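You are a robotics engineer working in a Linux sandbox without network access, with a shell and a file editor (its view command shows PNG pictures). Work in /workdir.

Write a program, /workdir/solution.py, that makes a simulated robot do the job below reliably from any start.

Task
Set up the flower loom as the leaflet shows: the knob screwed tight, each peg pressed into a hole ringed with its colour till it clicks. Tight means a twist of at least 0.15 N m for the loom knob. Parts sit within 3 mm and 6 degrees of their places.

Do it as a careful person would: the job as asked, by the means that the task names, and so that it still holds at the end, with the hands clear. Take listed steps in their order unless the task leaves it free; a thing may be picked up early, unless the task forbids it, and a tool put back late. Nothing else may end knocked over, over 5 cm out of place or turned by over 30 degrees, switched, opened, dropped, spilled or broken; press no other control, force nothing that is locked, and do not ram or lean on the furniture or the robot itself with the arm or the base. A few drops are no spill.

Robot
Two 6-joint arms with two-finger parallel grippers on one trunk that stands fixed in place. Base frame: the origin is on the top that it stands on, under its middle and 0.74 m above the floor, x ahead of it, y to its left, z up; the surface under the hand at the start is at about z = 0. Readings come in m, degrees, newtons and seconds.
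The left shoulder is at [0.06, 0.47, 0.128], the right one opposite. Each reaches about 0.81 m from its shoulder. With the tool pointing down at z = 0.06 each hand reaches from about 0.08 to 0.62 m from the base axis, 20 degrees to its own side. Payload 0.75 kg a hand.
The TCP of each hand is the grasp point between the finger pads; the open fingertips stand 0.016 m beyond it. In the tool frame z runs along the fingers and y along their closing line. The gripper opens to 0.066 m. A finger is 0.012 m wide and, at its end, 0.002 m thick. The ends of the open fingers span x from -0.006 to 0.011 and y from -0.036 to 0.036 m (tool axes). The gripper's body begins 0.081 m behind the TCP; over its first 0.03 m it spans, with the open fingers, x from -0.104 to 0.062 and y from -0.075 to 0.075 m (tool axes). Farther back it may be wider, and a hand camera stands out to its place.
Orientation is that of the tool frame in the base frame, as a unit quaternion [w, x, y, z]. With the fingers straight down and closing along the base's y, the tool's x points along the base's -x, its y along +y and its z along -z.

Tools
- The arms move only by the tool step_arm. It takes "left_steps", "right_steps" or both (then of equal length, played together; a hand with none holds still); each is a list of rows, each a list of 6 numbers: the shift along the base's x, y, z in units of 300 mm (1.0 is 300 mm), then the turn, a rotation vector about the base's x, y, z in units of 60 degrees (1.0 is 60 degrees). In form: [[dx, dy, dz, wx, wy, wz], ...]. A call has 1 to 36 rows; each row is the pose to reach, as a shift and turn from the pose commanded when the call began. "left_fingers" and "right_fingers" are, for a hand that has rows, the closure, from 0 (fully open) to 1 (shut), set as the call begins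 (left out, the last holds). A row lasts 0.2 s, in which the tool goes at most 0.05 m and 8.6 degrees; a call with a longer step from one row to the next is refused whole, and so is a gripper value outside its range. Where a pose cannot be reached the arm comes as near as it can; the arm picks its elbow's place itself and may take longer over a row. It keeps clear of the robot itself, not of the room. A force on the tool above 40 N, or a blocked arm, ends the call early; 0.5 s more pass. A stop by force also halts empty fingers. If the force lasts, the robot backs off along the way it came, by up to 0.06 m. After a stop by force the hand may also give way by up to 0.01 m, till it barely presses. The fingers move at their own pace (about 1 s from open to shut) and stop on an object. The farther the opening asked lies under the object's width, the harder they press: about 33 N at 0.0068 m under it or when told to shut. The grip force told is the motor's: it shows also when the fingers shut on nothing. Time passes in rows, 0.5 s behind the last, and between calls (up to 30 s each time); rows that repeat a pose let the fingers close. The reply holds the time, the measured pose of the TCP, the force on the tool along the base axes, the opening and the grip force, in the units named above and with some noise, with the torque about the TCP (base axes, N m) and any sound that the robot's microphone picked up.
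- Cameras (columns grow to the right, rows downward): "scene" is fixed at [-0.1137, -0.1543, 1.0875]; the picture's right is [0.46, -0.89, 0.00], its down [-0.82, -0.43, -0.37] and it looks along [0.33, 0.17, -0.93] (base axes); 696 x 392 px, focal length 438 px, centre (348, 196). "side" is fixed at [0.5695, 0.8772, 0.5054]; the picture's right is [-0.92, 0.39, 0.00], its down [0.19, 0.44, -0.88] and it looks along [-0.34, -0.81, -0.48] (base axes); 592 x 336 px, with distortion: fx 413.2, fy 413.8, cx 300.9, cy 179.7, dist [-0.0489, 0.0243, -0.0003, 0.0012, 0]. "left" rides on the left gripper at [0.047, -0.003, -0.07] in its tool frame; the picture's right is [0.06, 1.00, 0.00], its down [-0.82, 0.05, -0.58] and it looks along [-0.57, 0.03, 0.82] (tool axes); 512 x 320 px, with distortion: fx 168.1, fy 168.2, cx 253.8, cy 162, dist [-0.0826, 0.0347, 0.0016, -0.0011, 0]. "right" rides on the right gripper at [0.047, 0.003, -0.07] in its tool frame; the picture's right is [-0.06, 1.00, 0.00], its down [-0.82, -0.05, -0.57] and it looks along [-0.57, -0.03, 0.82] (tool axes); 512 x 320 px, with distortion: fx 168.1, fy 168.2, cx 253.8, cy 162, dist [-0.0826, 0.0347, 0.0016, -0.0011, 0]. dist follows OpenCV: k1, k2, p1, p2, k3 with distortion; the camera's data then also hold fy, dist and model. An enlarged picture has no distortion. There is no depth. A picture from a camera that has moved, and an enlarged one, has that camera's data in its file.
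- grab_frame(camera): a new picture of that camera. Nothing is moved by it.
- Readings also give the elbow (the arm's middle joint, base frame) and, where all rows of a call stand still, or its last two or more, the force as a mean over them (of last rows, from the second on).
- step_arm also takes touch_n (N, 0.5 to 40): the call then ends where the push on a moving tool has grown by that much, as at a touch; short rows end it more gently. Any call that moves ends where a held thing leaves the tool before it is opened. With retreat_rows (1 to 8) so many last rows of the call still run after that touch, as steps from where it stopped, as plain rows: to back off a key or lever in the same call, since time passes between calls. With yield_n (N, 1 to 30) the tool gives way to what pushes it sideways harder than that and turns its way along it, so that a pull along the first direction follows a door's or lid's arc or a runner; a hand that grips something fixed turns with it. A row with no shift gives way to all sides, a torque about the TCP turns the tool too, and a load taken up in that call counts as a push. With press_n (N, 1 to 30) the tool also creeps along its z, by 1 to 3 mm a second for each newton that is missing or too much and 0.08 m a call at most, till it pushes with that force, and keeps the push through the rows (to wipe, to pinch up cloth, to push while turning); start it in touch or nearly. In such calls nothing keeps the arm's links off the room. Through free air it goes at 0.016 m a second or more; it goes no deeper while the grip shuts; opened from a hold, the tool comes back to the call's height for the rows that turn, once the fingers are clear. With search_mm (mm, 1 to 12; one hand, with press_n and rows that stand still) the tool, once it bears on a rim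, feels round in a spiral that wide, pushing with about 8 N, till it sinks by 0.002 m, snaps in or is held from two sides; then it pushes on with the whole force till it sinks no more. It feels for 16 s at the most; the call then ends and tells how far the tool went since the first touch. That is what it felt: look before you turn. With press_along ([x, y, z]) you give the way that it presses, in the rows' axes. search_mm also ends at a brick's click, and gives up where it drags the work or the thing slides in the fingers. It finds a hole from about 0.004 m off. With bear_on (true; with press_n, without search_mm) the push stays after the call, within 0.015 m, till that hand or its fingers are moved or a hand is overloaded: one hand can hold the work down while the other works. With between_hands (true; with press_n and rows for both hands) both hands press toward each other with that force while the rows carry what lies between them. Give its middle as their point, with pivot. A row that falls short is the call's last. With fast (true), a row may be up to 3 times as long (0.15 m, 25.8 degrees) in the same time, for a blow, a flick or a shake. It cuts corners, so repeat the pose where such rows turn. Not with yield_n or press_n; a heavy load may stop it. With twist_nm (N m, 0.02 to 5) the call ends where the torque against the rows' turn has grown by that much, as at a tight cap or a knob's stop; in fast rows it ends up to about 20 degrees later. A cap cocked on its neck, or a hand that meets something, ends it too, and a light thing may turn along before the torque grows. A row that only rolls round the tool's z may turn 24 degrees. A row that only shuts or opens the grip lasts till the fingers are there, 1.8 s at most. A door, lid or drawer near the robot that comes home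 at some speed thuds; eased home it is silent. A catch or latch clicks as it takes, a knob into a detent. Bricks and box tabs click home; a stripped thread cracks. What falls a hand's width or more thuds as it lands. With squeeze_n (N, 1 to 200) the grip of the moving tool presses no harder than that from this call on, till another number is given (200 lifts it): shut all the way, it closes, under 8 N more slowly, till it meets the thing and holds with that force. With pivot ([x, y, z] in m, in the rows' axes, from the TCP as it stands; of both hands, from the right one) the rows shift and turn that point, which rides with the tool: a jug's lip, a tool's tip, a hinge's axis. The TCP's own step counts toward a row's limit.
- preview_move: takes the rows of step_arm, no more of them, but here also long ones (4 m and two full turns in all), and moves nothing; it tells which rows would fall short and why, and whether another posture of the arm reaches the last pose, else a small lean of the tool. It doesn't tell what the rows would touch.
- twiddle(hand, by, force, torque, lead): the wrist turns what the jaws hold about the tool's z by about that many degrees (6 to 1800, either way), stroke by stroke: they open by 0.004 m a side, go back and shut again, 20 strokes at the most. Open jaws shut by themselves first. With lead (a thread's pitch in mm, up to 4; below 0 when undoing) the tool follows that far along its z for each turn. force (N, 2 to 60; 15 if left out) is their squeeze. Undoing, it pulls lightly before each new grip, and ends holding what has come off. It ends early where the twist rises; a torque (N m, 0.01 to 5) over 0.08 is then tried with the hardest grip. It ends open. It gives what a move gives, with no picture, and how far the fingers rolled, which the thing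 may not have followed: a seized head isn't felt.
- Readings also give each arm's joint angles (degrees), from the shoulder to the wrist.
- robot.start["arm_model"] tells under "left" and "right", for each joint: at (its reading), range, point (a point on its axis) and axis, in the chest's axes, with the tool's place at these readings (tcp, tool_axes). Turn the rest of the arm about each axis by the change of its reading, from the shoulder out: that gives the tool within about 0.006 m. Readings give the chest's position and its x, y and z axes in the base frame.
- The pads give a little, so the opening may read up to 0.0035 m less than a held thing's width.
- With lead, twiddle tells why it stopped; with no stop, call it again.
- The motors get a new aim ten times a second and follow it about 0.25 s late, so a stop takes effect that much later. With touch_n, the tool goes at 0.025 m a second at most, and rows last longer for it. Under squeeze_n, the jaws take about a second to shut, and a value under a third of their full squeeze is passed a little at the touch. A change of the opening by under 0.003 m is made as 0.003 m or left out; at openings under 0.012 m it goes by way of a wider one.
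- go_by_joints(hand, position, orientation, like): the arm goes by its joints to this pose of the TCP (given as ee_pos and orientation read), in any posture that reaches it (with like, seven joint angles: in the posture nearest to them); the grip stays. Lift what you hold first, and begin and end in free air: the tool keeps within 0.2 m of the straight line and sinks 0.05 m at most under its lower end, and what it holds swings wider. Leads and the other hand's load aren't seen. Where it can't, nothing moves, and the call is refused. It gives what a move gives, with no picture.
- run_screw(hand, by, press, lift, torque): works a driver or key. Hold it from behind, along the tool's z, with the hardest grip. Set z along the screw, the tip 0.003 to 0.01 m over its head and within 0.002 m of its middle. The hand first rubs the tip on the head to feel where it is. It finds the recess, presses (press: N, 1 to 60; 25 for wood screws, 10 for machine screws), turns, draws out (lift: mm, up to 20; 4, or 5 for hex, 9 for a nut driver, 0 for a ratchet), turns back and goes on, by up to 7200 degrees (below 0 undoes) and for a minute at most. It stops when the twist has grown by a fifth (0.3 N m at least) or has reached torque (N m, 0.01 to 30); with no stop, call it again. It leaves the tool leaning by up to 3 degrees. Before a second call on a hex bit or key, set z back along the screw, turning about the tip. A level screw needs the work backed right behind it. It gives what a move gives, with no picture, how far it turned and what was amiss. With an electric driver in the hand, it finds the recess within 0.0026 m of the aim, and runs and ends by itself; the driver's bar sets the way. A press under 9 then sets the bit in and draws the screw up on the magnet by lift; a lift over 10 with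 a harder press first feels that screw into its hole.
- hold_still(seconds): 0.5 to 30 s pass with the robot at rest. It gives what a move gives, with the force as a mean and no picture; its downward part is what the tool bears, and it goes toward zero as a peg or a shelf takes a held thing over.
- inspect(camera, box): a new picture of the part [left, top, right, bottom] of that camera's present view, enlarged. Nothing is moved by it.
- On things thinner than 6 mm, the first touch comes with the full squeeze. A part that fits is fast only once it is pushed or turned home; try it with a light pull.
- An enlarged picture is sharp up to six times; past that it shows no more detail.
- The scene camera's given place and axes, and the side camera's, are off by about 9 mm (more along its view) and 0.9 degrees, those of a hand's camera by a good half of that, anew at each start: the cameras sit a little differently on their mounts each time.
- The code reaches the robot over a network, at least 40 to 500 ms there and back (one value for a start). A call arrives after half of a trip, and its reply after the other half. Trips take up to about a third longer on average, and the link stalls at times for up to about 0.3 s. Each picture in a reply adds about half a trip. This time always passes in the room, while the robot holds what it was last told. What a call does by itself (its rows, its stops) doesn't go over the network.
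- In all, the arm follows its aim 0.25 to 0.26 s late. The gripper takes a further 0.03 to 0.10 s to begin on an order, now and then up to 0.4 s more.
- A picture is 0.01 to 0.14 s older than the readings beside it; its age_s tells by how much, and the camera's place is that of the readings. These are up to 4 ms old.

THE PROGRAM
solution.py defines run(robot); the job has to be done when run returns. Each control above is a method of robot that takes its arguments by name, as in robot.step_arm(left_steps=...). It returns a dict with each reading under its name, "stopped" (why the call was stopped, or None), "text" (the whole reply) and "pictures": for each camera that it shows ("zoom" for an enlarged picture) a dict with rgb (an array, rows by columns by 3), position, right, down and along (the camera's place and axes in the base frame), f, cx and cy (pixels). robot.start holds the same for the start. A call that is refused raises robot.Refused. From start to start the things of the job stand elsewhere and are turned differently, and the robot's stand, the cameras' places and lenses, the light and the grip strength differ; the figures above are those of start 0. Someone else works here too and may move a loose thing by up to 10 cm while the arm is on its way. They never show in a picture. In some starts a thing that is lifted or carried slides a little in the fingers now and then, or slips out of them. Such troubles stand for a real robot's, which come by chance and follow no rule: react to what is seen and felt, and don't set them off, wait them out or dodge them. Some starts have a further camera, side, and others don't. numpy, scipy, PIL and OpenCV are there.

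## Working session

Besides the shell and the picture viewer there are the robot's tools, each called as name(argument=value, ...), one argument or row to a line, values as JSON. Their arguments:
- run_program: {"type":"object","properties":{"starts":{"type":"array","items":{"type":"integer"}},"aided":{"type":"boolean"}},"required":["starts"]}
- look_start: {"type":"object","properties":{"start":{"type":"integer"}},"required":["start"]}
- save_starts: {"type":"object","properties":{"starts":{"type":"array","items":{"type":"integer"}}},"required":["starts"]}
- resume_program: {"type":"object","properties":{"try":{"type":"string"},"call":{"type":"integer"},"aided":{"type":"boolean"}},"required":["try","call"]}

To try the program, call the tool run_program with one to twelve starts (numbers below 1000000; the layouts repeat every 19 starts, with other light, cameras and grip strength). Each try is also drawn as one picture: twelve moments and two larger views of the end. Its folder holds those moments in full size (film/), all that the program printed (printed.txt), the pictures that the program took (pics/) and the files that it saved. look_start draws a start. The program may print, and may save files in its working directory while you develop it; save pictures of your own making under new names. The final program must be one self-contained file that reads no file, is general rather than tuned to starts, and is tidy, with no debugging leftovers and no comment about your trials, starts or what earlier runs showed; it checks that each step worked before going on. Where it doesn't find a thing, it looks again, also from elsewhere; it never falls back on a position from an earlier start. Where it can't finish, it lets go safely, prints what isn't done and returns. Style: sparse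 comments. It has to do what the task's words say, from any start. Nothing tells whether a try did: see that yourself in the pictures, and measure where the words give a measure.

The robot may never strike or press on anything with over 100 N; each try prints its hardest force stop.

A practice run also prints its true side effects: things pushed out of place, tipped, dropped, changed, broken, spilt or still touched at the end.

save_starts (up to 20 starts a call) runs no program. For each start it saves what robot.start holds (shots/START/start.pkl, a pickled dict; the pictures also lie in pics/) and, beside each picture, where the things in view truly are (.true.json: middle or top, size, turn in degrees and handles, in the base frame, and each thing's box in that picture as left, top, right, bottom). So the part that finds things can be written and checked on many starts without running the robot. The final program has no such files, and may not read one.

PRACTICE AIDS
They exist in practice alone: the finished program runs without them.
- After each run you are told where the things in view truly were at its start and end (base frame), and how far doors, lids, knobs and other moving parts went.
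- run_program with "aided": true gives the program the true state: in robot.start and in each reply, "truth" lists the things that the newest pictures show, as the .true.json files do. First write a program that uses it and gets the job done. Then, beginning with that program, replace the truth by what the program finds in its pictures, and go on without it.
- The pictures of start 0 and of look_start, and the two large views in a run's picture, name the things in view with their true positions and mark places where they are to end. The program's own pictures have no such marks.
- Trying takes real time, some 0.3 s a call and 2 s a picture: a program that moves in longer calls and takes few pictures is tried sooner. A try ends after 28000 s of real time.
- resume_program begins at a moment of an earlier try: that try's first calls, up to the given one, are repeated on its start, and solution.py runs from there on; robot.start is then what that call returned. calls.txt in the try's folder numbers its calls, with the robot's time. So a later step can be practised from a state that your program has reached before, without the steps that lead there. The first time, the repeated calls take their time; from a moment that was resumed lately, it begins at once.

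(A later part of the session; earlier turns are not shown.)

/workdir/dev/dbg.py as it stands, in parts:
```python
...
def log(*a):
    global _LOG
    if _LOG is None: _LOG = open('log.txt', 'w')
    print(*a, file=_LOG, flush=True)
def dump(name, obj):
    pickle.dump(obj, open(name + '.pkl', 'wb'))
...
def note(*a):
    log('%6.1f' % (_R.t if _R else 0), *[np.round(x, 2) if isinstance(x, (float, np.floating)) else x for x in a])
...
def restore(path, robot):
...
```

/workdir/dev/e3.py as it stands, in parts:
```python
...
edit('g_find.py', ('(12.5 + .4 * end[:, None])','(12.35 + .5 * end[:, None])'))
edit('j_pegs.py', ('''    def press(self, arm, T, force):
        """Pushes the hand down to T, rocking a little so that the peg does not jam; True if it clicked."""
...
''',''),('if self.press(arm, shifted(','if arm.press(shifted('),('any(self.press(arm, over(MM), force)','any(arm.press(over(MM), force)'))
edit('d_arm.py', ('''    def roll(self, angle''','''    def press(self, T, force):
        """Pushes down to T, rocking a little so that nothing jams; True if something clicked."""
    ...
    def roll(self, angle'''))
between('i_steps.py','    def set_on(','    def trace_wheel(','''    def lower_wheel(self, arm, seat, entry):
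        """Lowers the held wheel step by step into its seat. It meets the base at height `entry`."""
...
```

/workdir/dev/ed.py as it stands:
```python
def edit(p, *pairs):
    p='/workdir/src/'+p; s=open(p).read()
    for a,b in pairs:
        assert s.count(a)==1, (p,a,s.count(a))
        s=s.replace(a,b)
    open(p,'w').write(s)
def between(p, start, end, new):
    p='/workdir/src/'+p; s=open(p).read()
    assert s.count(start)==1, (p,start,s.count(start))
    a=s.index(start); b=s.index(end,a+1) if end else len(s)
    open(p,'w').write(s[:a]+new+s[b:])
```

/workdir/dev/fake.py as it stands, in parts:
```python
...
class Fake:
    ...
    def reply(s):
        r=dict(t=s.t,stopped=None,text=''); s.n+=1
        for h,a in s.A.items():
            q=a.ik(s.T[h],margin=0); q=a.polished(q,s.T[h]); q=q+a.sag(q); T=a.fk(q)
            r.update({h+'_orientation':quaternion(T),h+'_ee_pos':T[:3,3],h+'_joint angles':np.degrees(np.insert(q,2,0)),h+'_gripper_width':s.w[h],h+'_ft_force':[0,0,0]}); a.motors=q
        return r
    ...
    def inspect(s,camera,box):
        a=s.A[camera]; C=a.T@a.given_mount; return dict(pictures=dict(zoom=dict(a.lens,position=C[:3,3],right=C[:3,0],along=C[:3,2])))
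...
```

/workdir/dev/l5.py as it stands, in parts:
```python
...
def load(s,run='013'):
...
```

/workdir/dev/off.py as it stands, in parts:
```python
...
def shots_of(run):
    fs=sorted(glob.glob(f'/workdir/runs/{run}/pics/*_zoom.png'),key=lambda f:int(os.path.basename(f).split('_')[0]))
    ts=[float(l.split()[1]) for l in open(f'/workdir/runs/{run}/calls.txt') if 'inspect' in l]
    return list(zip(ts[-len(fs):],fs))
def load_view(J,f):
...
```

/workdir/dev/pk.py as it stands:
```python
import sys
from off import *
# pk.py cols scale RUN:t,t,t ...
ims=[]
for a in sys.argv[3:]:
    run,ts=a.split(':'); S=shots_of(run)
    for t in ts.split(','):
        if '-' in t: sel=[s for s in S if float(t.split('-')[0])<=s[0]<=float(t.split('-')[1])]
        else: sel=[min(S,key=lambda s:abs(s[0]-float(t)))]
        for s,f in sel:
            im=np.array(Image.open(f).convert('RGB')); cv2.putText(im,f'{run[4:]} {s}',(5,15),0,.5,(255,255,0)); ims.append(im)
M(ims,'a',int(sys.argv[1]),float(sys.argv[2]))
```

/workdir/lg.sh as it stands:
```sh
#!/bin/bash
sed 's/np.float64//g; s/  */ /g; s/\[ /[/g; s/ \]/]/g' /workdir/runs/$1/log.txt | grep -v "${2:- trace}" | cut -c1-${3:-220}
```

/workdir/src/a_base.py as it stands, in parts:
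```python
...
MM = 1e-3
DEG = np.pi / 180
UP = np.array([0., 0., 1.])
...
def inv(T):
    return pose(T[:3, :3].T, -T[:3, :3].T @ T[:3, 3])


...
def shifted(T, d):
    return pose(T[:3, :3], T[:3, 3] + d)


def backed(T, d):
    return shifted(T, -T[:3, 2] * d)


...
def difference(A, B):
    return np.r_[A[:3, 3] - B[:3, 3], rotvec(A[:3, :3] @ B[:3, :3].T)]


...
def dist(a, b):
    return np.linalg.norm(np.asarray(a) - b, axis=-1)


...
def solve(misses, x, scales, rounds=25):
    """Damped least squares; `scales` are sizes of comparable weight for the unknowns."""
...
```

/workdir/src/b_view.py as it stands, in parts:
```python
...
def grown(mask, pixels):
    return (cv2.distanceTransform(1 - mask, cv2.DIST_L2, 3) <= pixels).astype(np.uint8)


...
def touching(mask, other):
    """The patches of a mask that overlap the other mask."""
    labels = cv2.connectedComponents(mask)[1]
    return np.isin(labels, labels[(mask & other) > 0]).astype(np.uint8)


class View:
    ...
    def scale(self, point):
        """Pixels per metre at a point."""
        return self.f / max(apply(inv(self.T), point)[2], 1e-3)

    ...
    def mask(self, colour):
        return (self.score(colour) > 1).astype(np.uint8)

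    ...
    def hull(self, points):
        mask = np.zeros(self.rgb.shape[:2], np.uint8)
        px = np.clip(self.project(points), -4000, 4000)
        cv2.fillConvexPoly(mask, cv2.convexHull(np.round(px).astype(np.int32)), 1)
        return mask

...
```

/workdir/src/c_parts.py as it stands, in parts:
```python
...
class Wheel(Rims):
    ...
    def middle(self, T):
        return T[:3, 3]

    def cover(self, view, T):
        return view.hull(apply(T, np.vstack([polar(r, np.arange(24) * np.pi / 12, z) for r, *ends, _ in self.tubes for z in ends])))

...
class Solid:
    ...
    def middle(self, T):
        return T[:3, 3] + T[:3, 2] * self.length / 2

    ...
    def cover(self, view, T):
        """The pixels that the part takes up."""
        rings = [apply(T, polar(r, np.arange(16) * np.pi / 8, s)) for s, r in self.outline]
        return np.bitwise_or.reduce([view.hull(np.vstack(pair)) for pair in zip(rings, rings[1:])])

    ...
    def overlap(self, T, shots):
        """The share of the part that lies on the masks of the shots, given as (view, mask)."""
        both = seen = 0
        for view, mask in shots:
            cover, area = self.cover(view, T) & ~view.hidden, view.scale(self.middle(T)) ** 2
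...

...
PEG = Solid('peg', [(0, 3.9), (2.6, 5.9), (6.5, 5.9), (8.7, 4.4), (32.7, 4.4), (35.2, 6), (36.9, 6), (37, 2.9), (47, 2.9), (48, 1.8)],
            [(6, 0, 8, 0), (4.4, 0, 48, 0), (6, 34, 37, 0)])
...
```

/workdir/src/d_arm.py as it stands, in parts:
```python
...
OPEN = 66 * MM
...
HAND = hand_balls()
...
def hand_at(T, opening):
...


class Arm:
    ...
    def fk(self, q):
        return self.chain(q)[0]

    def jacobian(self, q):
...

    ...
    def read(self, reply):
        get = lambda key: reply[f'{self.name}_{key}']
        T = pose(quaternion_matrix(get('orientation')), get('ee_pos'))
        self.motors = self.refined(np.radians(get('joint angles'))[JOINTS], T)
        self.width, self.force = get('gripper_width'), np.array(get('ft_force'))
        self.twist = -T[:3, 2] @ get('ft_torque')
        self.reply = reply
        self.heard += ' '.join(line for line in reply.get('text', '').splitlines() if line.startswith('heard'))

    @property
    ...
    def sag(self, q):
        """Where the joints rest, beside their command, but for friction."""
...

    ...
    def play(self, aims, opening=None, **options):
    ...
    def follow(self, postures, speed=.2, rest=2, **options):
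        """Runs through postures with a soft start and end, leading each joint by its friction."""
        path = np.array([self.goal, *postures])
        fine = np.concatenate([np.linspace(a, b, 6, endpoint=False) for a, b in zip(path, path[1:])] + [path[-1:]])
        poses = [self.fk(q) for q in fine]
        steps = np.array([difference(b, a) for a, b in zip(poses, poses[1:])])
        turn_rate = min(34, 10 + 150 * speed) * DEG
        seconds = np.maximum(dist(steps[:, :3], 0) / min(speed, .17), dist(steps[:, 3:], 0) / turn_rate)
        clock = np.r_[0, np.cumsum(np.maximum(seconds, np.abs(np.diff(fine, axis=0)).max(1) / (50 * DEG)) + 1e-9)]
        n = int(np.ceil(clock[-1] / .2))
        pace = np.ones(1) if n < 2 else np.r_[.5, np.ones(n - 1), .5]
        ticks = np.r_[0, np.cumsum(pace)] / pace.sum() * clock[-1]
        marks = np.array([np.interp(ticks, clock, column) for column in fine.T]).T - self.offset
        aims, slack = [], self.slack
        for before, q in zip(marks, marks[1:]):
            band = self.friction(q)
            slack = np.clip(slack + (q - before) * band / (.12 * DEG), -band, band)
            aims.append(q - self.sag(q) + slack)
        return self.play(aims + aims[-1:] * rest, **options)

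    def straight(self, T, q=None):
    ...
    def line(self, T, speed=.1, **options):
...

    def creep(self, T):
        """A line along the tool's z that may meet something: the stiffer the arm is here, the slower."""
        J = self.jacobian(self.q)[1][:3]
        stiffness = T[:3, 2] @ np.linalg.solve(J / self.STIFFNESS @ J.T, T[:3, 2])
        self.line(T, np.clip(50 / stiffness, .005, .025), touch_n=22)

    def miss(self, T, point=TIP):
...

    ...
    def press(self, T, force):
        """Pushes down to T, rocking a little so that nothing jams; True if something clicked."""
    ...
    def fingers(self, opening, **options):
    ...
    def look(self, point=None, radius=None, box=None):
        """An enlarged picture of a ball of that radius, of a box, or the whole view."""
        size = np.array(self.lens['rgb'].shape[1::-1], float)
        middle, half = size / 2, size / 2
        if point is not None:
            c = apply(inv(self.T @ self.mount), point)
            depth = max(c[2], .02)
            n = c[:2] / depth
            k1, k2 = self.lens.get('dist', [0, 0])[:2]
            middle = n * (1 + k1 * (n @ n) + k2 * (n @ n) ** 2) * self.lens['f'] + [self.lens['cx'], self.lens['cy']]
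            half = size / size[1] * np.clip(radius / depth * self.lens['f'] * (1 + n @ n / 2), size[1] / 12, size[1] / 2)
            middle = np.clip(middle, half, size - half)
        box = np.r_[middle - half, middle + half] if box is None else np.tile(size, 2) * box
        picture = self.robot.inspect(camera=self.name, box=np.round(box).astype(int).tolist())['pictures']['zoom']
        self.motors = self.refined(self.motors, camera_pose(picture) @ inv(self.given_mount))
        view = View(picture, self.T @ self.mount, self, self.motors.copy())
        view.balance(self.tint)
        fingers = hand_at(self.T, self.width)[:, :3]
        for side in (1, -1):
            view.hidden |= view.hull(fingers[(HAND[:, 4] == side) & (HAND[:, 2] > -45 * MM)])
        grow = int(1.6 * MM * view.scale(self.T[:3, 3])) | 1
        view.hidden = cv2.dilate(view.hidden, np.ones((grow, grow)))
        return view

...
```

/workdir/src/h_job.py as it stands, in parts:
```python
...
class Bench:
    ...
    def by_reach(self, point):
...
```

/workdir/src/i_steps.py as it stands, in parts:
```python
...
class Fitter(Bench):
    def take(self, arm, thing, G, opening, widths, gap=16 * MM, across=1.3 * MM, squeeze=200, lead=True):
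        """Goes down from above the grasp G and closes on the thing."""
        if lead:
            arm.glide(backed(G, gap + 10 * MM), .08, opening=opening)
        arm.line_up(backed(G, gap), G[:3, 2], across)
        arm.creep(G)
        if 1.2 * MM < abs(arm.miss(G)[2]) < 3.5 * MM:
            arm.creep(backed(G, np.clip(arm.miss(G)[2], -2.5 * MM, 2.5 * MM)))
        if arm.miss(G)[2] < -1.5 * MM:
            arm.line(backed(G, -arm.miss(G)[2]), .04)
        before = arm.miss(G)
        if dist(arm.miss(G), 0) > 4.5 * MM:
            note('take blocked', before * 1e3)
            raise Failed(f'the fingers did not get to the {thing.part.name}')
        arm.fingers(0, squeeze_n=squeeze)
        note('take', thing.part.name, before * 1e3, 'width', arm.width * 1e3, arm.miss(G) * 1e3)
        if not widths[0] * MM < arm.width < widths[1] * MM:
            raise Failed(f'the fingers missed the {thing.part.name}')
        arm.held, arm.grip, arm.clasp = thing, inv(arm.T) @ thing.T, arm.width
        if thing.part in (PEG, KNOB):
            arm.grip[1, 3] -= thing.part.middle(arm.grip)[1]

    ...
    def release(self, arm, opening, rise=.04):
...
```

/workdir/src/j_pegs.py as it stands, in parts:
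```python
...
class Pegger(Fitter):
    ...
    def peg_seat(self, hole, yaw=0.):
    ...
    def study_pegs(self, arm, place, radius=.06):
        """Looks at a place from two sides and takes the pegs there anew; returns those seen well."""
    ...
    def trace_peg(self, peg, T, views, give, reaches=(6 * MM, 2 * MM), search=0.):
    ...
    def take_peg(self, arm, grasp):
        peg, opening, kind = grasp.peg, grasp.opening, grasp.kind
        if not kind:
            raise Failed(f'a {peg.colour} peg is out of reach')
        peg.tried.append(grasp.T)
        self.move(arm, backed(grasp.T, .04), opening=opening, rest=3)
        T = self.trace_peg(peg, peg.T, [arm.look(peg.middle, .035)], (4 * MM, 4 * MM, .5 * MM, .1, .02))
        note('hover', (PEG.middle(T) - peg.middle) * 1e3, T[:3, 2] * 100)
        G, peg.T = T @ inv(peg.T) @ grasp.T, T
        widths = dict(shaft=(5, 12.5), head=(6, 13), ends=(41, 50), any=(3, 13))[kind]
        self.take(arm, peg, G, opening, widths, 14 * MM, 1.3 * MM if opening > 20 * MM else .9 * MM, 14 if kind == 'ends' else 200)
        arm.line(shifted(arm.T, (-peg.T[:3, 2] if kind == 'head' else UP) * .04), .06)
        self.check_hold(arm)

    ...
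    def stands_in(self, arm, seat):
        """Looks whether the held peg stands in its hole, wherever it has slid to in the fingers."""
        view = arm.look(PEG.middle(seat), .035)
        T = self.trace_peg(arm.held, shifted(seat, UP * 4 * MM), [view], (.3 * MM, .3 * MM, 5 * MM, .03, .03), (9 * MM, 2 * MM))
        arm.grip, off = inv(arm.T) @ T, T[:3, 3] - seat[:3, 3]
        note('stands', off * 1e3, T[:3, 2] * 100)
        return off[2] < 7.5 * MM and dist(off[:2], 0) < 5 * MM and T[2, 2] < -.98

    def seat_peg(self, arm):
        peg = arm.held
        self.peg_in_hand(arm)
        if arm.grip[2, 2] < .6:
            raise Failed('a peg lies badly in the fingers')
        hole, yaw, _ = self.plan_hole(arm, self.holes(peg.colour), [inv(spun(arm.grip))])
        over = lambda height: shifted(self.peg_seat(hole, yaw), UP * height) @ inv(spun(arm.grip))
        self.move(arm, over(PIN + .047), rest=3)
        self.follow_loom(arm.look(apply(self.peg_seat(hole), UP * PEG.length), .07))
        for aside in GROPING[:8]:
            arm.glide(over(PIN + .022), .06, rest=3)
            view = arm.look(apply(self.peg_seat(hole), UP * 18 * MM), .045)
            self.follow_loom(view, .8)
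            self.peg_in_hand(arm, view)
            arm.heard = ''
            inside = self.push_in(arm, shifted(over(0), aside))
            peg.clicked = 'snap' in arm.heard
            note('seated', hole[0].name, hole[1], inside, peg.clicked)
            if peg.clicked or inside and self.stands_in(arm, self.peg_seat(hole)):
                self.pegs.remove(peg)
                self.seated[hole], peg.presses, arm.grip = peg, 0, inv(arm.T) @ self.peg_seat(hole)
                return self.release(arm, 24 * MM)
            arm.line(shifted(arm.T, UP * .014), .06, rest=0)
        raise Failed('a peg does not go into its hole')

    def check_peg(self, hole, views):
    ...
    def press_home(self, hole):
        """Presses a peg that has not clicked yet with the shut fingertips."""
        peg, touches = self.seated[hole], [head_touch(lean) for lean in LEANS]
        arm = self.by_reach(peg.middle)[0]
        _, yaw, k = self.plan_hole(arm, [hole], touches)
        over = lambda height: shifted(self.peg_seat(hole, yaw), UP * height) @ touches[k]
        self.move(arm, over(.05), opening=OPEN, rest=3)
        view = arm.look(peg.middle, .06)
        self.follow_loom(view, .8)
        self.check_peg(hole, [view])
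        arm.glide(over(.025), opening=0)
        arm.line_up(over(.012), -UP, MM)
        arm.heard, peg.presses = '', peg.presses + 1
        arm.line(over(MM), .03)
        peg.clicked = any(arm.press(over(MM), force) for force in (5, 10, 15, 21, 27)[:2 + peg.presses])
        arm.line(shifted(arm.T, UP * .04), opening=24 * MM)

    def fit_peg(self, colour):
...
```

```bash
cd /workdir; ./lg.sh 041_start21 | awk '$1>765 && $1<800'; ./lg.sh 041_start28 | awk '$1>985 && $1<1040'; ./lg.sh 041_start11 | grep -B6 "FAILED" | head -70
```

```text
 768.4 saved purple2 call 339
 768.4 STEP press in purple peg 3
 775.6 pegs purple [153.6 -251.8 4.6] [91.5 40.2 -0.9] teal [195.7 -293.3 5.2] [-23.8 97.1 0.9] before 2
 775.6 plan purple shaft 24.0 4.0 [7.6 40. 16.3 1.6 40.] tool z [-0.8 -0.4 -100.]
 781.0 hover [0.7 -0.1 0.1] [91.5 40.3 -1.7]
 789.5 STOPPED step_arm stopped in row 1 (right hand): the force on the tool passed its limit at 40 N (the readings are from after the stop); the commanded pose is now the measured one
 789.5 FAILED Stopped('the right arm was stopped: stopped in row 1 (right hand): the force on the tool passed its limit at 40 N (the readings are from after the stop); the commanded pose is now the measured one')
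 986.6 saved red3 call 537
 986.6 STEP press in red peg 4
 993.3 pegs red [103.4 268. 4.1] [55. -83.5 -0.6] teal [158. 273.4 3.7] [-52.8 -84.9 -2.4] before 2
 993.3 plan red shaft 24.0 4.0 [7.6 40. 21.5 1.5 38.3] tool z [-0.3 0.5 -100.]
 996.8 hover [0.6 -0.1 -0.8] [55.1 -83.4 -2.]
1004.7 STOPPED step_arm stopped in row 1 (left hand): the force on the tool passed its limit at 48 N (the readings are from after the stop); the commanded pose is now the measured one
1004.7 FAILED Stopped('the left arm was stopped: stopped in row 1 (left hand): the force on the tool passed its limit at 48 N (the readings are from after the stop); the commanded pose is now the measured one')
1018.1 STEP press in red peg 4
1024.6 pegs red [107.4 270.7 4.] [55.9 -82.9 -0.5] teal [158.2 273.4 3.8] [-53. -84.8 -1.5] before 2
1024.6 plan red shaft 24.0 1.9 [7.6 40. 9.1 0.3 40.] tool z [-28.2 41.8 -86.4]
1028.8 hover [-0.3 1.2 -1.2] [56. -82.8 1.]
1035.1 take blocked [-0.3 -1.5 -5.4]
1035.1 FAILED Failed('the fingers did not get to the peg')
 826.8 press 7 [-0.9 0.6 -0.8] [-2.4 2.7 11.] 10.6 heard: snap
 826.8 seated disc 3 True True
 831.0 saved red1 call 444
 831.0 STEP press in red peg 2
 837.3 pegs red [151.9 -372.2 7.] [35.7 -93.4 -0.4] before 1
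 837.3 plan red shaft 14.0 -0.37 [2.6 30.2 28.2 -0.4 3.4] tool z [-39.6 -14.7 -90.6]
 842.3 FAILED Stopped('the right arm was stopped: out of reach')
--
1307.4 saved teal3 call 699
1307.4 STEP press in teal peg 4
1314.9 pegs teal [196.4 420. 5.6] [6.3 99.8 -0.6] before 1
1314.9 plan teal ends 60.0 0.25 [6. 15. 40. 1.2 7.7] tool z [-25.9 1. -96.6]
1318.7 hover [-0.3 0.2 -0.7] [6.4 99.8 -0.7]
1332.2 take peg [-1.2 -0.1 -1.3] width 54.7 [-1.2 2.1 -1.5]
1332.2 FAILED Failed('the fingers missed the peg')
--
1472.4 STEP press in yellow peg 2
1478.1 pegs yellow [264.5 267.7 13.7] [28.1 95.9 2.4] before 1
1478.1 plan yellow ends 60.0 -1.98 [6. 2.5 40. 1.6 40.] tool z [0.7 2.3 -100.]
1487.7 hover [-0. -0.3 -0.1] [29.4 95.5 3.1]
1495.5 take peg [0.3 0.9 -0.2] width 46.1 [0.2 1.1 0.2]
1508.1 STOPPED step_arm stopped in row 5 (left hand): the held thing left the tool; the commanded pose is now the measured one
1508.1 FAILED Stopped('the left arm was stopped: stopped in row 5 (left hand): the held thing left the tool; the commanded pose is now the measured one')
1509.3 FAILED Failed('the peg slipped out of the left hand')
--
1647.4 STEP press in yellow peg 4
1653.5 pegs yellow [334.2 260.2 13.5] [-96.9 24.8 0.2] before 1
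1653.5 plan yellow shaft 24.0 1.77 [7.6 8.6 40. 0.2 40.] tool z [48.3 -12.3 -86.7]
1662.4 hover [-8.5 2.8 0.4] [-93.4 35.7 -0.2]
1672.8 take peg [1.9 -0.5 0.2] width 7.7 [1.6 -0.2 0.2]
1681.9 peg in hand left [20.7 -0. 22.5] [-86.4 0. -50.3] -> [14.8 0.4 20.9] [-86.4 -0.5 -50.3] across 5.9
1681.9 FAILED Failed('a peg lies badly in the fingers')
```

```bash
cd /workdir/dev; cat > e50.py <<'E'
from ed import *
edit('d_arm.py',
("""        self.reply = reply
        self.heard += ' '.join(line for line in reply.get('text', '').splitlines() if line.startswith('heard'))
""", """        self.reply = self.listen(reply)

    def listen(self, reply):
        self.heard += ' '.join(line for line in reply.get('text', '').splitlines() if line.startswith('heard'))
        return reply
"""),
("""            aims.append(q - self.sag(q) + slack)
        return self.play(aims + aims[-1:] * rest, **options)
""", """            aim = q - self.sag(q) + slack
            halves = dist(difference(self.fk(aim), self.fk(aims[-1]))[3:], 0) > 8 * DEG
            aims += [(aims[-1] + aim) / 2] * int(halves) + [aim]
        return self.play(aims[1:] + aims[-1:] * rest, **options)
"""),
("aims, slack = [], self.slack", "aims, slack = [self.aim], self.slack"),
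("""    def creep(self, T):
        \"\"\"A line along the tool's z that may meet something: the stiffer the arm is here, the slower.\"\"\"
        J = self.jacobian(self.q)[1][:3]
        stiffness = T[:3, 2] @ np.linalg.solve(J / self.STIFFNESS @ J.T, T[:3, 2])
        self.line(T, np.clip(50 / stiffness, .005, .025), touch_n=22)
""", """    def stiffness(self):
        \"\"\"Along the tool's z, in N/m.\"\"\"
        T, J = self.jacobian(self.q)
        return T[:3, 2] @ np.linalg.solve(J[:3] / self.STIFFNESS @ J[:3].T, T[:3, 2])

    def creep(self, T):
        \"\"\"A line along the tool's z that may meet something: the stiffer the arm is here, the slower.\"\"\"
        with suppress(Stopped):
            self.line(T, np.clip(50 / self.stiffness(), .005, .025), touch_n=22)
"""),
("picture = self.robot.inspect(camera=self.name, box=np.round(box).astype(int).tolist())['pictures']['zoom']",
 "picture = self.listen(self.robot.inspect(camera=self.name, box=np.round(box).astype(int).tolist()))['pictures']['zoom']"))
edit('i_steps.py',
("""        if 1.2 * MM < abs(arm.miss(G)[2]) < 3.5 * MM:
            arm.creep(backed(G, np.clip(arm.miss(G)[2], -2.5 * MM, 2.5 * MM)))
""", """        if 1.2 * MM < abs(arm.miss(G)[2]) < 3.5 * MM and arm.miss(G)[2] * arm.stiffness() > -6:
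            arm.creep(backed(G, np.clip(arm.miss(G)[2], -2.5 * MM, 2.5 * MM)))
"""),
("""        if dist(arm.miss(G), 0) > 4.5 * MM:
            note('take blocked'""", """        if dist(arm.miss(G) * [1, 1, .75], 0) > 4.5 * MM:
            note('take blocked'"""))
edit('j_pegs.py',
("(4 * MM, 4 * MM, .5 * MM, .1, .02))", "(4 * MM, 4 * MM, .15 * MM, .1, .02))"),
("""        \"\"\"Looks whether the held peg stands in its hole, wherever it has slid to in the fingers.\"\"\"
        view = arm.look(PEG.middle(seat), .035)
        T = self.trace_peg(arm.held, shifted(seat, UP * 4 * MM), [view], (.3 * MM, .3 * MM, 5 * MM, .03, .03), (9 * MM, 2 * MM))
""", """        \"\"\"Looks whether the held peg stands in its hole; where it cannot be made out, the feel counts.\"\"\"
        view = arm.look(PEG.middle(seat), .035)
        try:
            T = self.trace_peg(arm.held, shifted(seat, UP * 4 * MM), [view], (.3 * MM, .3 * MM, 5 * MM, .03, .03), (9 * MM, 2 * MM))
        except Failed:
            return True
"""),
("""            peg.clicked = 'snap' in arm.heard
            note('seated', hole[0].name, hole[1], inside, peg.clicked)
            if peg.clicked or inside and self.stands_in(arm, self.peg_seat(hole)):
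                self.pegs.remove(peg)
                self.seated[hole], peg.presses, arm.grip = peg, 0, inv(arm.T) @ self.peg_seat(hole)
                return self.release(arm, 24 * MM)
""", """            peg.clicked = 'snap' in arm.heard
            note('seated', hole[0].name, hole[1], inside, peg.clicked)
            if peg.clicked or inside and self.stands_in(arm, self.peg_seat(hole)):
                self.pegs.remove(peg)
                self.seated[hole], peg.presses, arm.grip = peg, 0, inv(arm.T) @ self.peg_seat(hole)
                self.release(arm, 24 * MM)
                peg.clicked = 'snap' in arm.heard
                return
"""),
("""        peg.clicked = any(arm.press(over(MM), force) for force in (5, 10, 15, 21, 27)[:2 + peg.presses])
        arm.line(shifted(arm.T, UP * .04), opening=24 * MM)
""", """        for force in (5, 10, 15, 19, 23)[:2 + peg.presses]:
            if arm.press(over(MM), force):
                break
        arm.line(shifted(arm.T, UP * .04))
        arm.fingers(24 * MM)
        peg.clicked = 'snap' in arm.heard
"""))
E
python3 e50.py; cd ..; ./lg.sh 041_start19 | awk '$1>1305 && $1<1380'; ./lg.sh 041_start28 | awk '$1>1470 && $1<1560'
```

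```text
1308.1 feel [0.7 0.2 7.9] [1. 3.3 4.] 
1310.5 press 2 [-0.3 -1.1 0.6] [-1.6 -2. 3.6] 10.6 
1310.5 at 5.46
1313.1 press 4 [-0.9 -1.9 -1.] [-1. -1.6 4.2] 10.6 
1313.1 at 1.44
1315.7 press 7 [-0.9 -1.3 -0.] [-1.7 -3.9 9.6] 10.6 heard: snap
1315.7 seated disc 7 True True
1319.9 saved red4 call 719
1319.9 STEP press in teal peg 1
1325.7 pegs teal [376.7 429.8 11.7] [-34.7 -88.8 30.2] yellow [428. 427.9 11.2] [-64.6 -73.9 19.2] before 2
1325.7 plan teal shaft 24.0 4.0 [7.6 40. 17.1 2.5 40.] tool z [-11. -28.1 -95.3]
1332.4 hover [0.1 -4.5 0.6] [-21.8 -93. 29.5]
1339.4 take peg [0.3 0. -1.2] width 7.6 [-0.2 0.3 -0.3]
1348.5 peg in hand left [23.7 0.1 10.6] [-100. -0.3 0.6] -> [22.6 -0.3 10.] [-99.8 -2.8 5.2] across 1.2
1351.4 taker sees [-2.3 -1.2 0.7] [4.8 4.1 99.8]
1354.0 taker sees [-0.4 0.1 0.6] [0.5 -0.2 100.]
1360.3 take peg [-2.5 2.2 1.] width 10.4 [-3.2 0.4 1.4]
1363.5 peg in hand right [6.1 0.1 6.] [26.6 -0.4 96.4] -> [5.1 0.2 3.5] [34.4 -5.3 93.8] across 2.07
1366.8 follow [0. -0. -0.1 -0.2 -0. -0.1]
1369.2 follow [-0.4 0. -0.1 0.1 0. 0.]
1369.2 peg in hand right [5.1 0.2 3.5] [34.4 -5.3 93.8] -> [3.5 0.1 5.1] [38.9 -4.8 92.] across 0.51
1373.0 feel [-0.3 -0.2 8.3] [-0.1 1.2 4.8] 
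1375.4 press 2 [0.3 -2.6 -2.3] [-2.3 -1.8 4.1] 8.8 
1375.4 seated ring 6 True False
1375.4 stands [-1.3 0.9 4.7] [6. -3. -99.8]
1470.5 press 4 [-1. -1.1 -1.8] [-4. -5.3 5.1] 10.6 heard: snap
1470.5 seated ring 0 True True
1474.6 saved teal4 call 810
1474.6 STEP press in yellow peg 1
1481.3 pegs yellow [496. -396.2 33.9] [-11.5 -16.4 98.] before 1
1481.3 plan yellow any 26.0 4.0 [7. 40. 40. 34.7 40.] tool z [-11.1 3.4 -99.3]
1489.1 FAILED Failed('a yellow peg is not where it should be')
1504.5 STEP press in yellow peg 1
1510.1 pegs yellow [320.2 378.9 11.8] [-17.3 98.5 1.7] before 1
1510.1 plan yellow shaft 14.0 2.12 [2.6 3.8 29.7 -0. 40.] tool z [-20.8 -2. -97.8]
1517.8 hover [-0.7 1. -0.2] [-17.6 98.4 -0.9]
1529.3 take peg [-0.9 1.1 -4.] width 7.6 [-0.7 0.9 -4.4]
1535.2 peg in hand left [24.2 0. 14.9] [-100. -0.1 0.] -> [24.7 0.5 14.2] [-100. -0.7 1.9] across 0.48
1539.7 taker sees [-2.6 -1.1 -3.7] [-3.9 -1. 99.9]
1541.9 taker sees [-0. 0. -0.2] [-0. -0.1 100.]
1549.3 take peg [0.8 -0.5 0.3] width 10.6 [0.5 -0.2 0.3]
1552.5 peg in hand right [2.5 0. 7.2] [25.9 -0.2 96.6] -> [1.4 -0.5 8.1] [26.6 0.7 96.4] across 0.7
1556.0 follow [-0.3 -0.1 -0.1 0.1 -0.1 0.2]
1558.3 follow [0. 0.2 0.1 0. 0.2 -0.1]
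1558.3 peg in hand right [1.8 -0.5 7.2] [26.6 0.7 96.4] -> [1.7 -0.4 7.7] [25.9 0.3 96.6] across 0.19
```

```bash
cd /workdir/dev; python3 pk.py 3 0.9 041_start19:1320-1349 041_start28:1475-1490
```

```text
(no output)
```

View /workdir/v/a.png

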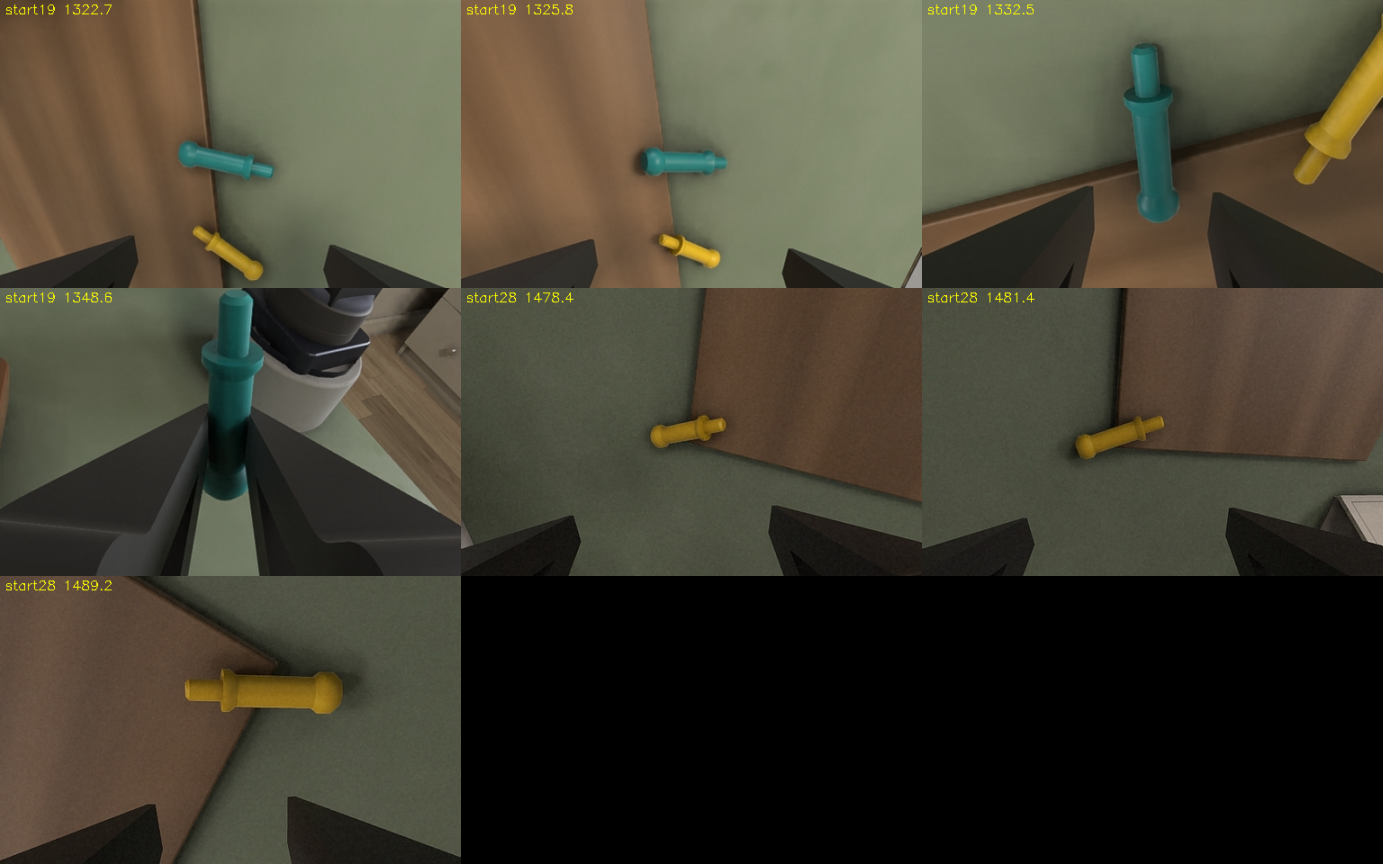

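```bash
cd /workdir/dev; cat > mkset.py <<'E'
# builds a set of recorded study_pegs situations
from off import *
import copy,re
items=[]
for run in sys.argv[1:]:
    L=open(f'/workdir/runs/{run}/log.txt').read().split('\n')
    sh=shots_of(run); state=None; fresh=False
    for l in L:
        w=l.split()
        if len(w)>2 and w[1]=='saved': state=w[2]; fresh=True
        if len(w)>2 and w[1]=='STEP': colour=w[4] if len(w)>4 else None
        if len(w)>2 and w[1]=='pegs' and fresh:
            t=float(w[0]); fs=[f for tt,f in sh if tt<=t+.25][-2:]
            items.append((run,state,t,colour,fs,' '.join(w[2:]))); fresh=False
        if 'FAILED' in l: fresh=False
pickle.dump(items,open('studies.pk','wb')); print(len(items))
E
python3 mkset.py 041_start10 041_start11 041_start12 041_start19 041_start21 041_start28 038_start1 038_start4 038_start5 032_start1 032_start7 032_start8 032_start6
cat > t44.py <<'E'
from off import *
import copy,time
items=pickle.load(open('studies.pk','rb'))
sel=[it for it in items if len(sys.argv)<2 or any(a in f'{it[0]}:{it[2]}' for a in sys.argv[1:])]
def iou(T,views,colour):
    a=b=0
    for v in views:
        c=PEG.cover(v,T); m=touching(v.mask(colour),c)&grown(c,4*MM*v.scale(PEG.middle(T))); a+=(c&m&~v.hidden).sum(); b+=((c|m)&~v.hidden).sum()
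    return a/max(b,1)
for run,state,t,colour,fs,old in sel:
    try: J=restore(f'/workdir/runs/{run}/{state}.pkl',None)
    except Exception as e: continue
    loose=[p for p in J.pegs if p.colour==colour]
    if not loose: continue
    peg=min(loose,key=lambda p:(p.visits,-p.middle[2])); arm=J.by_reach(peg.middle)[0]
    J2=copy.copy(J); J2.arms=[arm]
    views=[load_view(J2,f) for f in fs]
    for v in views:
        F=arm.fk(v.q+arm.offset); fingers=hand_at(F,OPEN)[:,:3]
        for side in (1,-1): v.hidden|=v.hull(fingers[(HAND[:,4]==side)&(HAND[:,2]>-45*MM)])
        g=int(1.6*MM*v.scale(F[:3,3]))|1; v.hidden=cv2.dilate(v.hidden,np.ones((g,g)))
    J.views_round=lambda *a: views
    note=lambda *a: None
    t0=time.process_time(); before=set(map(id,J.pegs)); J.study_pegs(arm,peg.middle); dt=time.process_time()-t0
    new=[p for p in J.pegs if id(p) not in before]
    for p in new:
        print(f'{run}:{t} {p.colour:6} {iou(p.T,views,p.colour):.2f} {PEG.overlap(p.T,[(v,v.mask(p.colour)) for v in views]):.2f}', np.round(p.middle*1e3).astype(int), np.round(p.T[:3,2]*100).astype(int), f'{dt:.1f}s base {dist(views[0].T[:3,3],views[1].T[:3,3])*1e3:.0f}',flush=True)
    if not new: print(f'{run}:{t} none')
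E
time python3 t44.py > s_old.txt; wc -l s_old.txt; sort -k3,3n s_old.txt | head -40; awk '{print int($3*50)/50}' s_old.txt | sort -n | uniq -c | tr '\n' ';'
```

```text
150
6 s_old.txt
pegs purple [ 307.32 -226.26   17.52] [-37.86 -86.37  33.26] before 1
pegs purple [142.15 233.43   8.99] [-3.45 99.69  7.04] purple [423.96 -27.1   30.97] [-83.98  44.19  31.53] purple [398.06  13.83  55.17] [ 82.34 -56.16  -8.08] before 1
041_start10:719.9 purple 0.57 0.89 [424 -27  31] [-84  44  32] 1.2s base 233
041_start10:719.9 purple 0.63 0.91 [398  14  55] [ 82 -56  -8] 1.2s base 233
041_start10:634.7 purple 0.88 0.87 [ 307 -226   18] [-38 -86  33] 0.4s base 239
041_start10:719.9 purple 0.94 0.90 [142 233   9] [ -3 100   7] 1.2s base 233
      2 0;      1 0.56;      1 0.62;      1 0.88;      1 0.94;Traceback (most recent call last):
  File "/workdir/dev/t44.py", line 17, in <module>
    views=[load_view(J2,f) for f in fs]
           ~~~~~~~~~^^^^^^
  File "/workdir/dev/off.py", line 34, in load_view
    _,a,q=best
    ^^^^^
TypeError: cannot unpack non-iterable NoneType object

real	0m2.193s
user	0m2.333s
sys	0m0.072s
```

```bash
cd /workdir/dev; ../lg.sh 041_start10 | grep "pegs \|STEP" | head -24; sed -i 's/^    note=lambda \*a: None//; s/^import copy,time/import copy,time,off\noff.note=lambda *a: None/' t44.py; python3 - <<'E'
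import re
s=open('t44.py').read()
s=s.replace("    views=[load_view(J2,f) for f in fs]\n","    try: views=[load_view(J2,f) for f in fs]\n    except TypeError: print('skip',run,t,file=sys.stderr); continue\n")
open('t44.py','w').write(s)
E
time python3 t44.py > s_old.txt; wc -l s_old.txt; sort -k3,3n s_old.txt | head -40; awk '{print int($3*50)/50}' s_old.txt | sort -n | uniq -c | tr '\n' ';'
```

```text
 0.0 STEP look round
 163.3 STEP put on the ring
 248.3 STEP put on the disc
 320.7 STEP put on the knob
 376.1 STEP screw the knob tight
 626.0 STEP press in purple peg 1
 634.7 pegs purple [310.5 -226.4 10.5] [-35.3 -90.3 24.4] before 1
 713.0 STEP press in purple peg 2
 719.9 pegs purple [141.7 232.9 7.3] [-5.6 99.8 0.6] teal [93.2 221.3 7.3] [81.2 58.4 1.6] before 2
 793.6 STEP press in purple peg 3
 802.3 pegs purple [208.9 384.7 6.6] [-29.2 -95.6 -2.] before 1
 884.5 STEP press in purple peg 4
 891.8 pegs purple [133.3 -251.8 4.6] [94.7 32.1 -1.3] teal [186.7 -246.6 3.5] [-56. 82.8 2.6] before 2
 959.0 STEP press in red peg 1
 966.1 pegs red [352.3 241.9 13.1] [-54. -84.2 0.1] yellow [313.3 224.1 13.2] [92.3 38.6 0.3] before 2
1042.5 STEP press in red peg 2
1049.5 pegs red [312. -301.3 10.9] [-39.8 -91.8 -0.] before 1
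1123.6 STEP press in red peg 3
1134.3 pegs red [64.1 -237.2 5.2] [85. 52.7 -1.3] before 1
1203.0 STEP press in red peg 4
1209.9 pegs red [167.2 167.2 7.9] [-13.4 -99.1 0.8] before 1
1285.5 STEP press in teal peg 1
1293.8 pegs teal [335.3 369.5 12.2] [-59.6 -80.2 3.] yellow [351.7 334.9 13.9] [13.7 99. 3.1] before 2
1378.0 STEP press in teal peg 2
216 s_old.txt
038_start5:1926.4 none
041_start12:490.6 none
041_start12:1833.9 yellow 0.16 0.26 [  70 -140   70] [-65  35 -67] 1.1s base 110
041_start10:1731.0 yellow 0.32 0.61 [360 261  15] [54 84  8] 1.0s base 101
041_start21:1557.3 teal   0.34 0.68 [180 254   2] [88 48 -5] 1.2s base 82
038_start5:591.1 purple 0.39 0.67 [340 380   9] [31 95 -2] 0.5s base 89
041_start10:1697.7 yellow 0.40 0.48 [342  46  10] [69 71 12] 6.2s base 357
041_start10:1697.7 yellow 0.42 0.53 [335  53  19] [-60 -80   7] 6.2s base 357
038_start5:1812.8 yellow 0.49 0.84 [423 -23  14] [ 72  67 -16] 1.8s base 149
041_start21:1519.4 teal   0.49 0.68 [321 -16  37] [-70  66  25] 3.0s base 214
038_start1:600.8 purple 0.51 0.78 [315 -49  23] [-49  87   6] 2.6s base 449
041_start10:1209.9 red    0.51 0.88 [466 -50  17] [-66  75  -6] 2.1s base 196
038_start1:1542.5 teal   0.52 0.74 [ 256 -105   19] [-41  91   6] 1.4s base 273
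041_start10:1209.9 red    0.53 0.78 [466 -37   5] [-30  19 -94] 2.1s base 196
041_start11:1653.5 yellow 0.54 0.67 [334 260  13] [-97  25   0] 1.8s base 110
038_start1:762.8 purple 0.55 0.89 [310  39  16] [-36 -84 -41] 1.8s base 301
038_start5:1812.8 yellow 0.55 0.80 [446 -14  -9] [-52 -56 -64] 1.8s base 149
038_start1:1825.6 yellow 0.56 0.90 [315   8  15] [-68 -73   2] 4.2s base 108
038_start5:1000.6 red    0.56 0.89 [362 -33  26] [-43  87  24] 1.4s base 465
038_start5:1248.1 red    0.56 0.91 [440  25  10] [-63 -77  10] 2.7s base 170
041_start10:891.8 purple 0.56 0.82 [356  86   8] [-48 -87  -7] 1.2s base 315
041_start21:1519.4 teal   0.56 0.90 [317   6  33] [-64  68 -36] 3.0s base 214
038_start1:1335.2 red    0.57 0.91 [406  88  20] [-36 -45 -81] 5.3s base 507
038_start1:762.8 purple 0.57 0.86 [308  55  -1] [32 73 61] 1.8s base 301
038_start5:1637.4 teal   0.57 0.87 [433   3  22] [-55  81  19] 1.3s base 245
041_start10:1209.9 red    0.57 0.83 [451 -49  13] [ 37 -73  57] 2.1s base 196
041_start10:1542.8 teal   0.57 0.81 [475  31   2] [64 69 35] 1.1s base 316
041_start10:1620.8 teal   0.57 0.78 [442  15  51] [-78  52  33] 1.5s base 280
041_start10:719.9 purple 0.57 0.89 [424 -27  31] [-84  44  32] 1.3s base 233
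038_start5:1000.6 red    0.58 0.88 [351 -32  30] [ 36 -89 -26] 1.4s base 465
038_start5:1248.1 red    0.58 0.87 [428  23   8] [39 92  6] 2.7s base 170
038_start5:1637.4 teal   0.58 0.84 [427  -3  13] [ 50 -87  -3] 1.3s base 245
038_start5:663.2 purple 0.58 0.87 [381  -2  27] [ 43  90 -11] 1.3s base 230
041_start10:1697.7 yellow 0.58 0.67 [298 -18  51] [ -6 -10 -99] 6.2s base 357
041_start10:891.8 purple 0.58 0.91 [341  78  25] [48 88  8] 1.2s base 315
038_start1:1335.2 red    0.59 0.89 [377  67  25] [69 69 21] 5.3s base 507
038_start1:1542.5 teal   0.59 0.90 [ 244 -105   22] [ 29 -95  -8] 1.4s base 273
038_start1:1825.6 yellow 0.59 0.90 [302 -24  38] [ 70  70 -13] 4.2s base 108
038_start5:812.1 purple 0.59 0.89 [330  30  55] [-61 -77  18] 2.7s base 284
038_start1:1225.4 red    0.61 0.90 [259 -33  68] [-44  86  27] 1.7s base 325
      2 0;      1 0.16;      1 0.32;      1 0.34;      1 0.38;      1 0.4;      1 0.42;      2 0.48;      2 0.5;      2 0.52;      3 0.54;     18 0.56;      4 0.58;      3 0.6;      8 0.62;      9 0.64;      4 0.66;      2 0.68;      1 0.7;      4 0.72;      2 0.74;      1 0.76;      3 0.78;      1 0.8;      3 0.82;      3 0.84;      8 0.86;     11 0.88;     29 0.9;     34 0.92;     37 0.94;     14 0.96;skip 041_start10 802.3
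skip 041_start10 1134.3
skip 041_start10 1293.8
skip 041_start10 1876.4
skip 041_start21 984.5
skip 041_start21 1161.8
skip 041_start21 1815.6
skip 041_start21 2747.5
skip 038_start1 543.3
skip 038_start1 971.3
skip 038_start1 1078.6
skip 038_start1 1393.9
skip 038_start1 1465.4
skip 038_start5 554.9
skip 038_start5 1476.0
skip 038_start5 1892.4

real	2m4.969s
user	2m5.107s
sys	0m1.486s
```

```bash
cd /workdir; for r in 041_start10 041_start19 038_start5 041_start21; do echo $r $(ls runs/$r/pics/*_zoom.png | wc -l) $(grep -c inspect runs/$r/calls.txt); ls runs/$r/pics | grep png | sort -n | sed -n '1,6p;$p' | tr '\n' ' '; echo; done; grep -n "inspect" runs/041_start10/calls.txt | awk '$2>620 && $2<725'; ls runs/041_start10/pics | grep -c png; cat runs/041_start10/pics/$(ls runs/041_start10/pics | grep zoom.json | head -1)
```

```text
041_start10 234 234
000_left.png 000_right.png 000_scene.png 000_side.png 008_zoom.png 009_zoom.png 1000_zoom.png 
041_start19 327 327
000_left.png 000_right.png 000_scene.png 000_side.png 007_zoom.png 008_zoom.png 1113_zoom.png 
038_start5 246 246
000_left.png 000_right.png 000_scene.png 000_side.png 007_zoom.png 008_zoom.png 1045_zoom.png 
041_start21 480 480
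000_left.png 000_right.png 000_scene.png 000_side.png 008_zoom.png 009_zoom.png 1367_zoom.png 
288:288 623.3 s inspect
290:290 626.3 s inspect
292:292 631.4 s inspect
294:294 635.1 s inspect
296:296 641.8 s inspect
305:305 662.1 s inspect
307:307 666.9 s inspect
309:309 670.0 s inspect
319:319 685.6 s inspect
321:321 689.6 s inspect
323:323 692.4 s inspect
335:335 716.6 s inspect
337:337 720.3 s inspect
238
{"position": [0.0218, 0.2384, 0.3059], "right": [0.5954, 0.8034, -0.0029], "down": [0.6579, -0.4854, 0.5759], "along": [0.4612, -0.3447, -0.8176], "f": 351.4, "cx": 434.8, "cy": 357.7, "age_s": 0.047}
```

```bash
cd /workdir/dev; sed -i 's/tt<=t+.25/tt<=t+.9/' mkset.py; python3 mkset.py 041_start10 041_start11 041_start12 041_start19 041_start21 041_start28 038_start1 038_start4 038_start5 032_start1 032_start7 032_start8 032_start6; time python3 t44.py > s_old.txt; wc -l s_old.txt; sort -k3,3n s_old.txt | head -30; awk '{print int($3*50)/50}' s_old.txt | sort -n | uniq -c | tr '\n' ';'
```

```text
150
183 s_old.txt
041_start12:490.6 none
041_start21:1815.6 none
041_start21:2725.8 none
041_start21:2747.5 none
041_start12:1833.9 yellow 0.16 0.26 [  70 -140   70] [-65  35 -67] 1.3s base 110
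041_start11:1653.5 yellow 0.54 0.67 [334 260  13] [-97  25   0] 1.9s base 110
041_start21:2769.6 teal   0.63 0.69 [368 -13  52] [  4 -12 -99] 0.4s base 111
041_start28:1481.3 yellow 0.63 0.71 [ 496 -396   31] [-10 -24  97] 1.4s base 110
041_start28:1742.7 yellow 0.64 0.71 [ 496 -398   32] [-13 -21  97] 2.5s base 110
041_start28:769.8 red    0.69 0.88 [ 381 -321    9] [-62 -79   3] 1.0s base 110
041_start19:1325.7 teal   0.71 0.77 [377 430  12] [-35 -89  30] 0.7s base 110
041_start12:1833.9 yellow 0.75 0.63 [124 -80  87] [ 37 -70  61] 1.3s base 110
038_start1:543.3 red    0.77 0.76 [261 315  13] [ 21 -98  -2] 1.4s base 109
038_start4:947.0 teal   0.82 0.79 [ 266 -419   15] [-62  79   3] 0.6s base 111
041_start11:1588.0 yellow 0.83 0.86 [ 316 -199   13] [-10  99  -1] 0.4s base 109
041_start12:1934.8 teal   0.83 0.92 [ 11 -90   7] [42 91 -1] 3.2s base 111
038_start1:1335.2 teal   0.84 0.81 [236 392  32] [   0   -1 -100] 0.3s base 111
041_start10:719.9 teal   0.84 0.82 [ 93 221   7] [81 59  2] 0.8s base 111
041_start11:1250.5 teal   0.84 0.84 [ 146 -306    6] [ 24 -97   2] 0.3s base 110
038_start1:543.3 teal   0.85 0.82 [236 392  32] [   0   -1 -100] 1.4s base 109
038_start5:1248.1 teal   0.85 0.83 [ 267 -220   12] [-19 -98   2] 0.4s base 111
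041_start12:504.1 yellow 0.85 0.89 [207 237  12] [-19 -98  -3] 0.9s base 111
041_start21:1519.4 yellow 0.85 0.87 [265 253  13] [ 17 -99  -2] 0.6s base 109
038_start4:724.0 teal   0.86 0.84 [ 135 -218    5] [-64 -77   1] 0.6s base 109
041_start10:1293.8 yellow 0.86 0.92 [352 335  14] [14 99  3] 0.6s base 113
041_start10:1731.0 yellow 0.86 0.91 [360 261  13] [56 83 -2] 0.4s base 110
041_start10:966.1 yellow 0.86 0.94 [313 224  13] [92 39  0] 0.7s base 110
041_start11:1183.7 yellow 0.86 0.96 [ 280 -390   13] [ 99 -14  -1] 0.6s base 111
038_start4:1275.2 teal   0.87 0.85 [302 278  11] [58 81  0] 0.4s base 113
038_start5:919.9 teal   0.87 0.85 [ 267 -218   12] [-20 -98   1] 0.7s base 111
      4 0;      1 0.16;      1 0.54;      2 0.62;      1 0.64;      1 0.68;      1 0.7;      1 0.74;      1 0.76;      3 0.82;      7 0.84;     13 0.86;     16 0.88;     39 0.9;     44 0.92;     47 0.94;      1 0.96;
real	1m19.905s
user	1m20.191s
sys	0m1.314s
```

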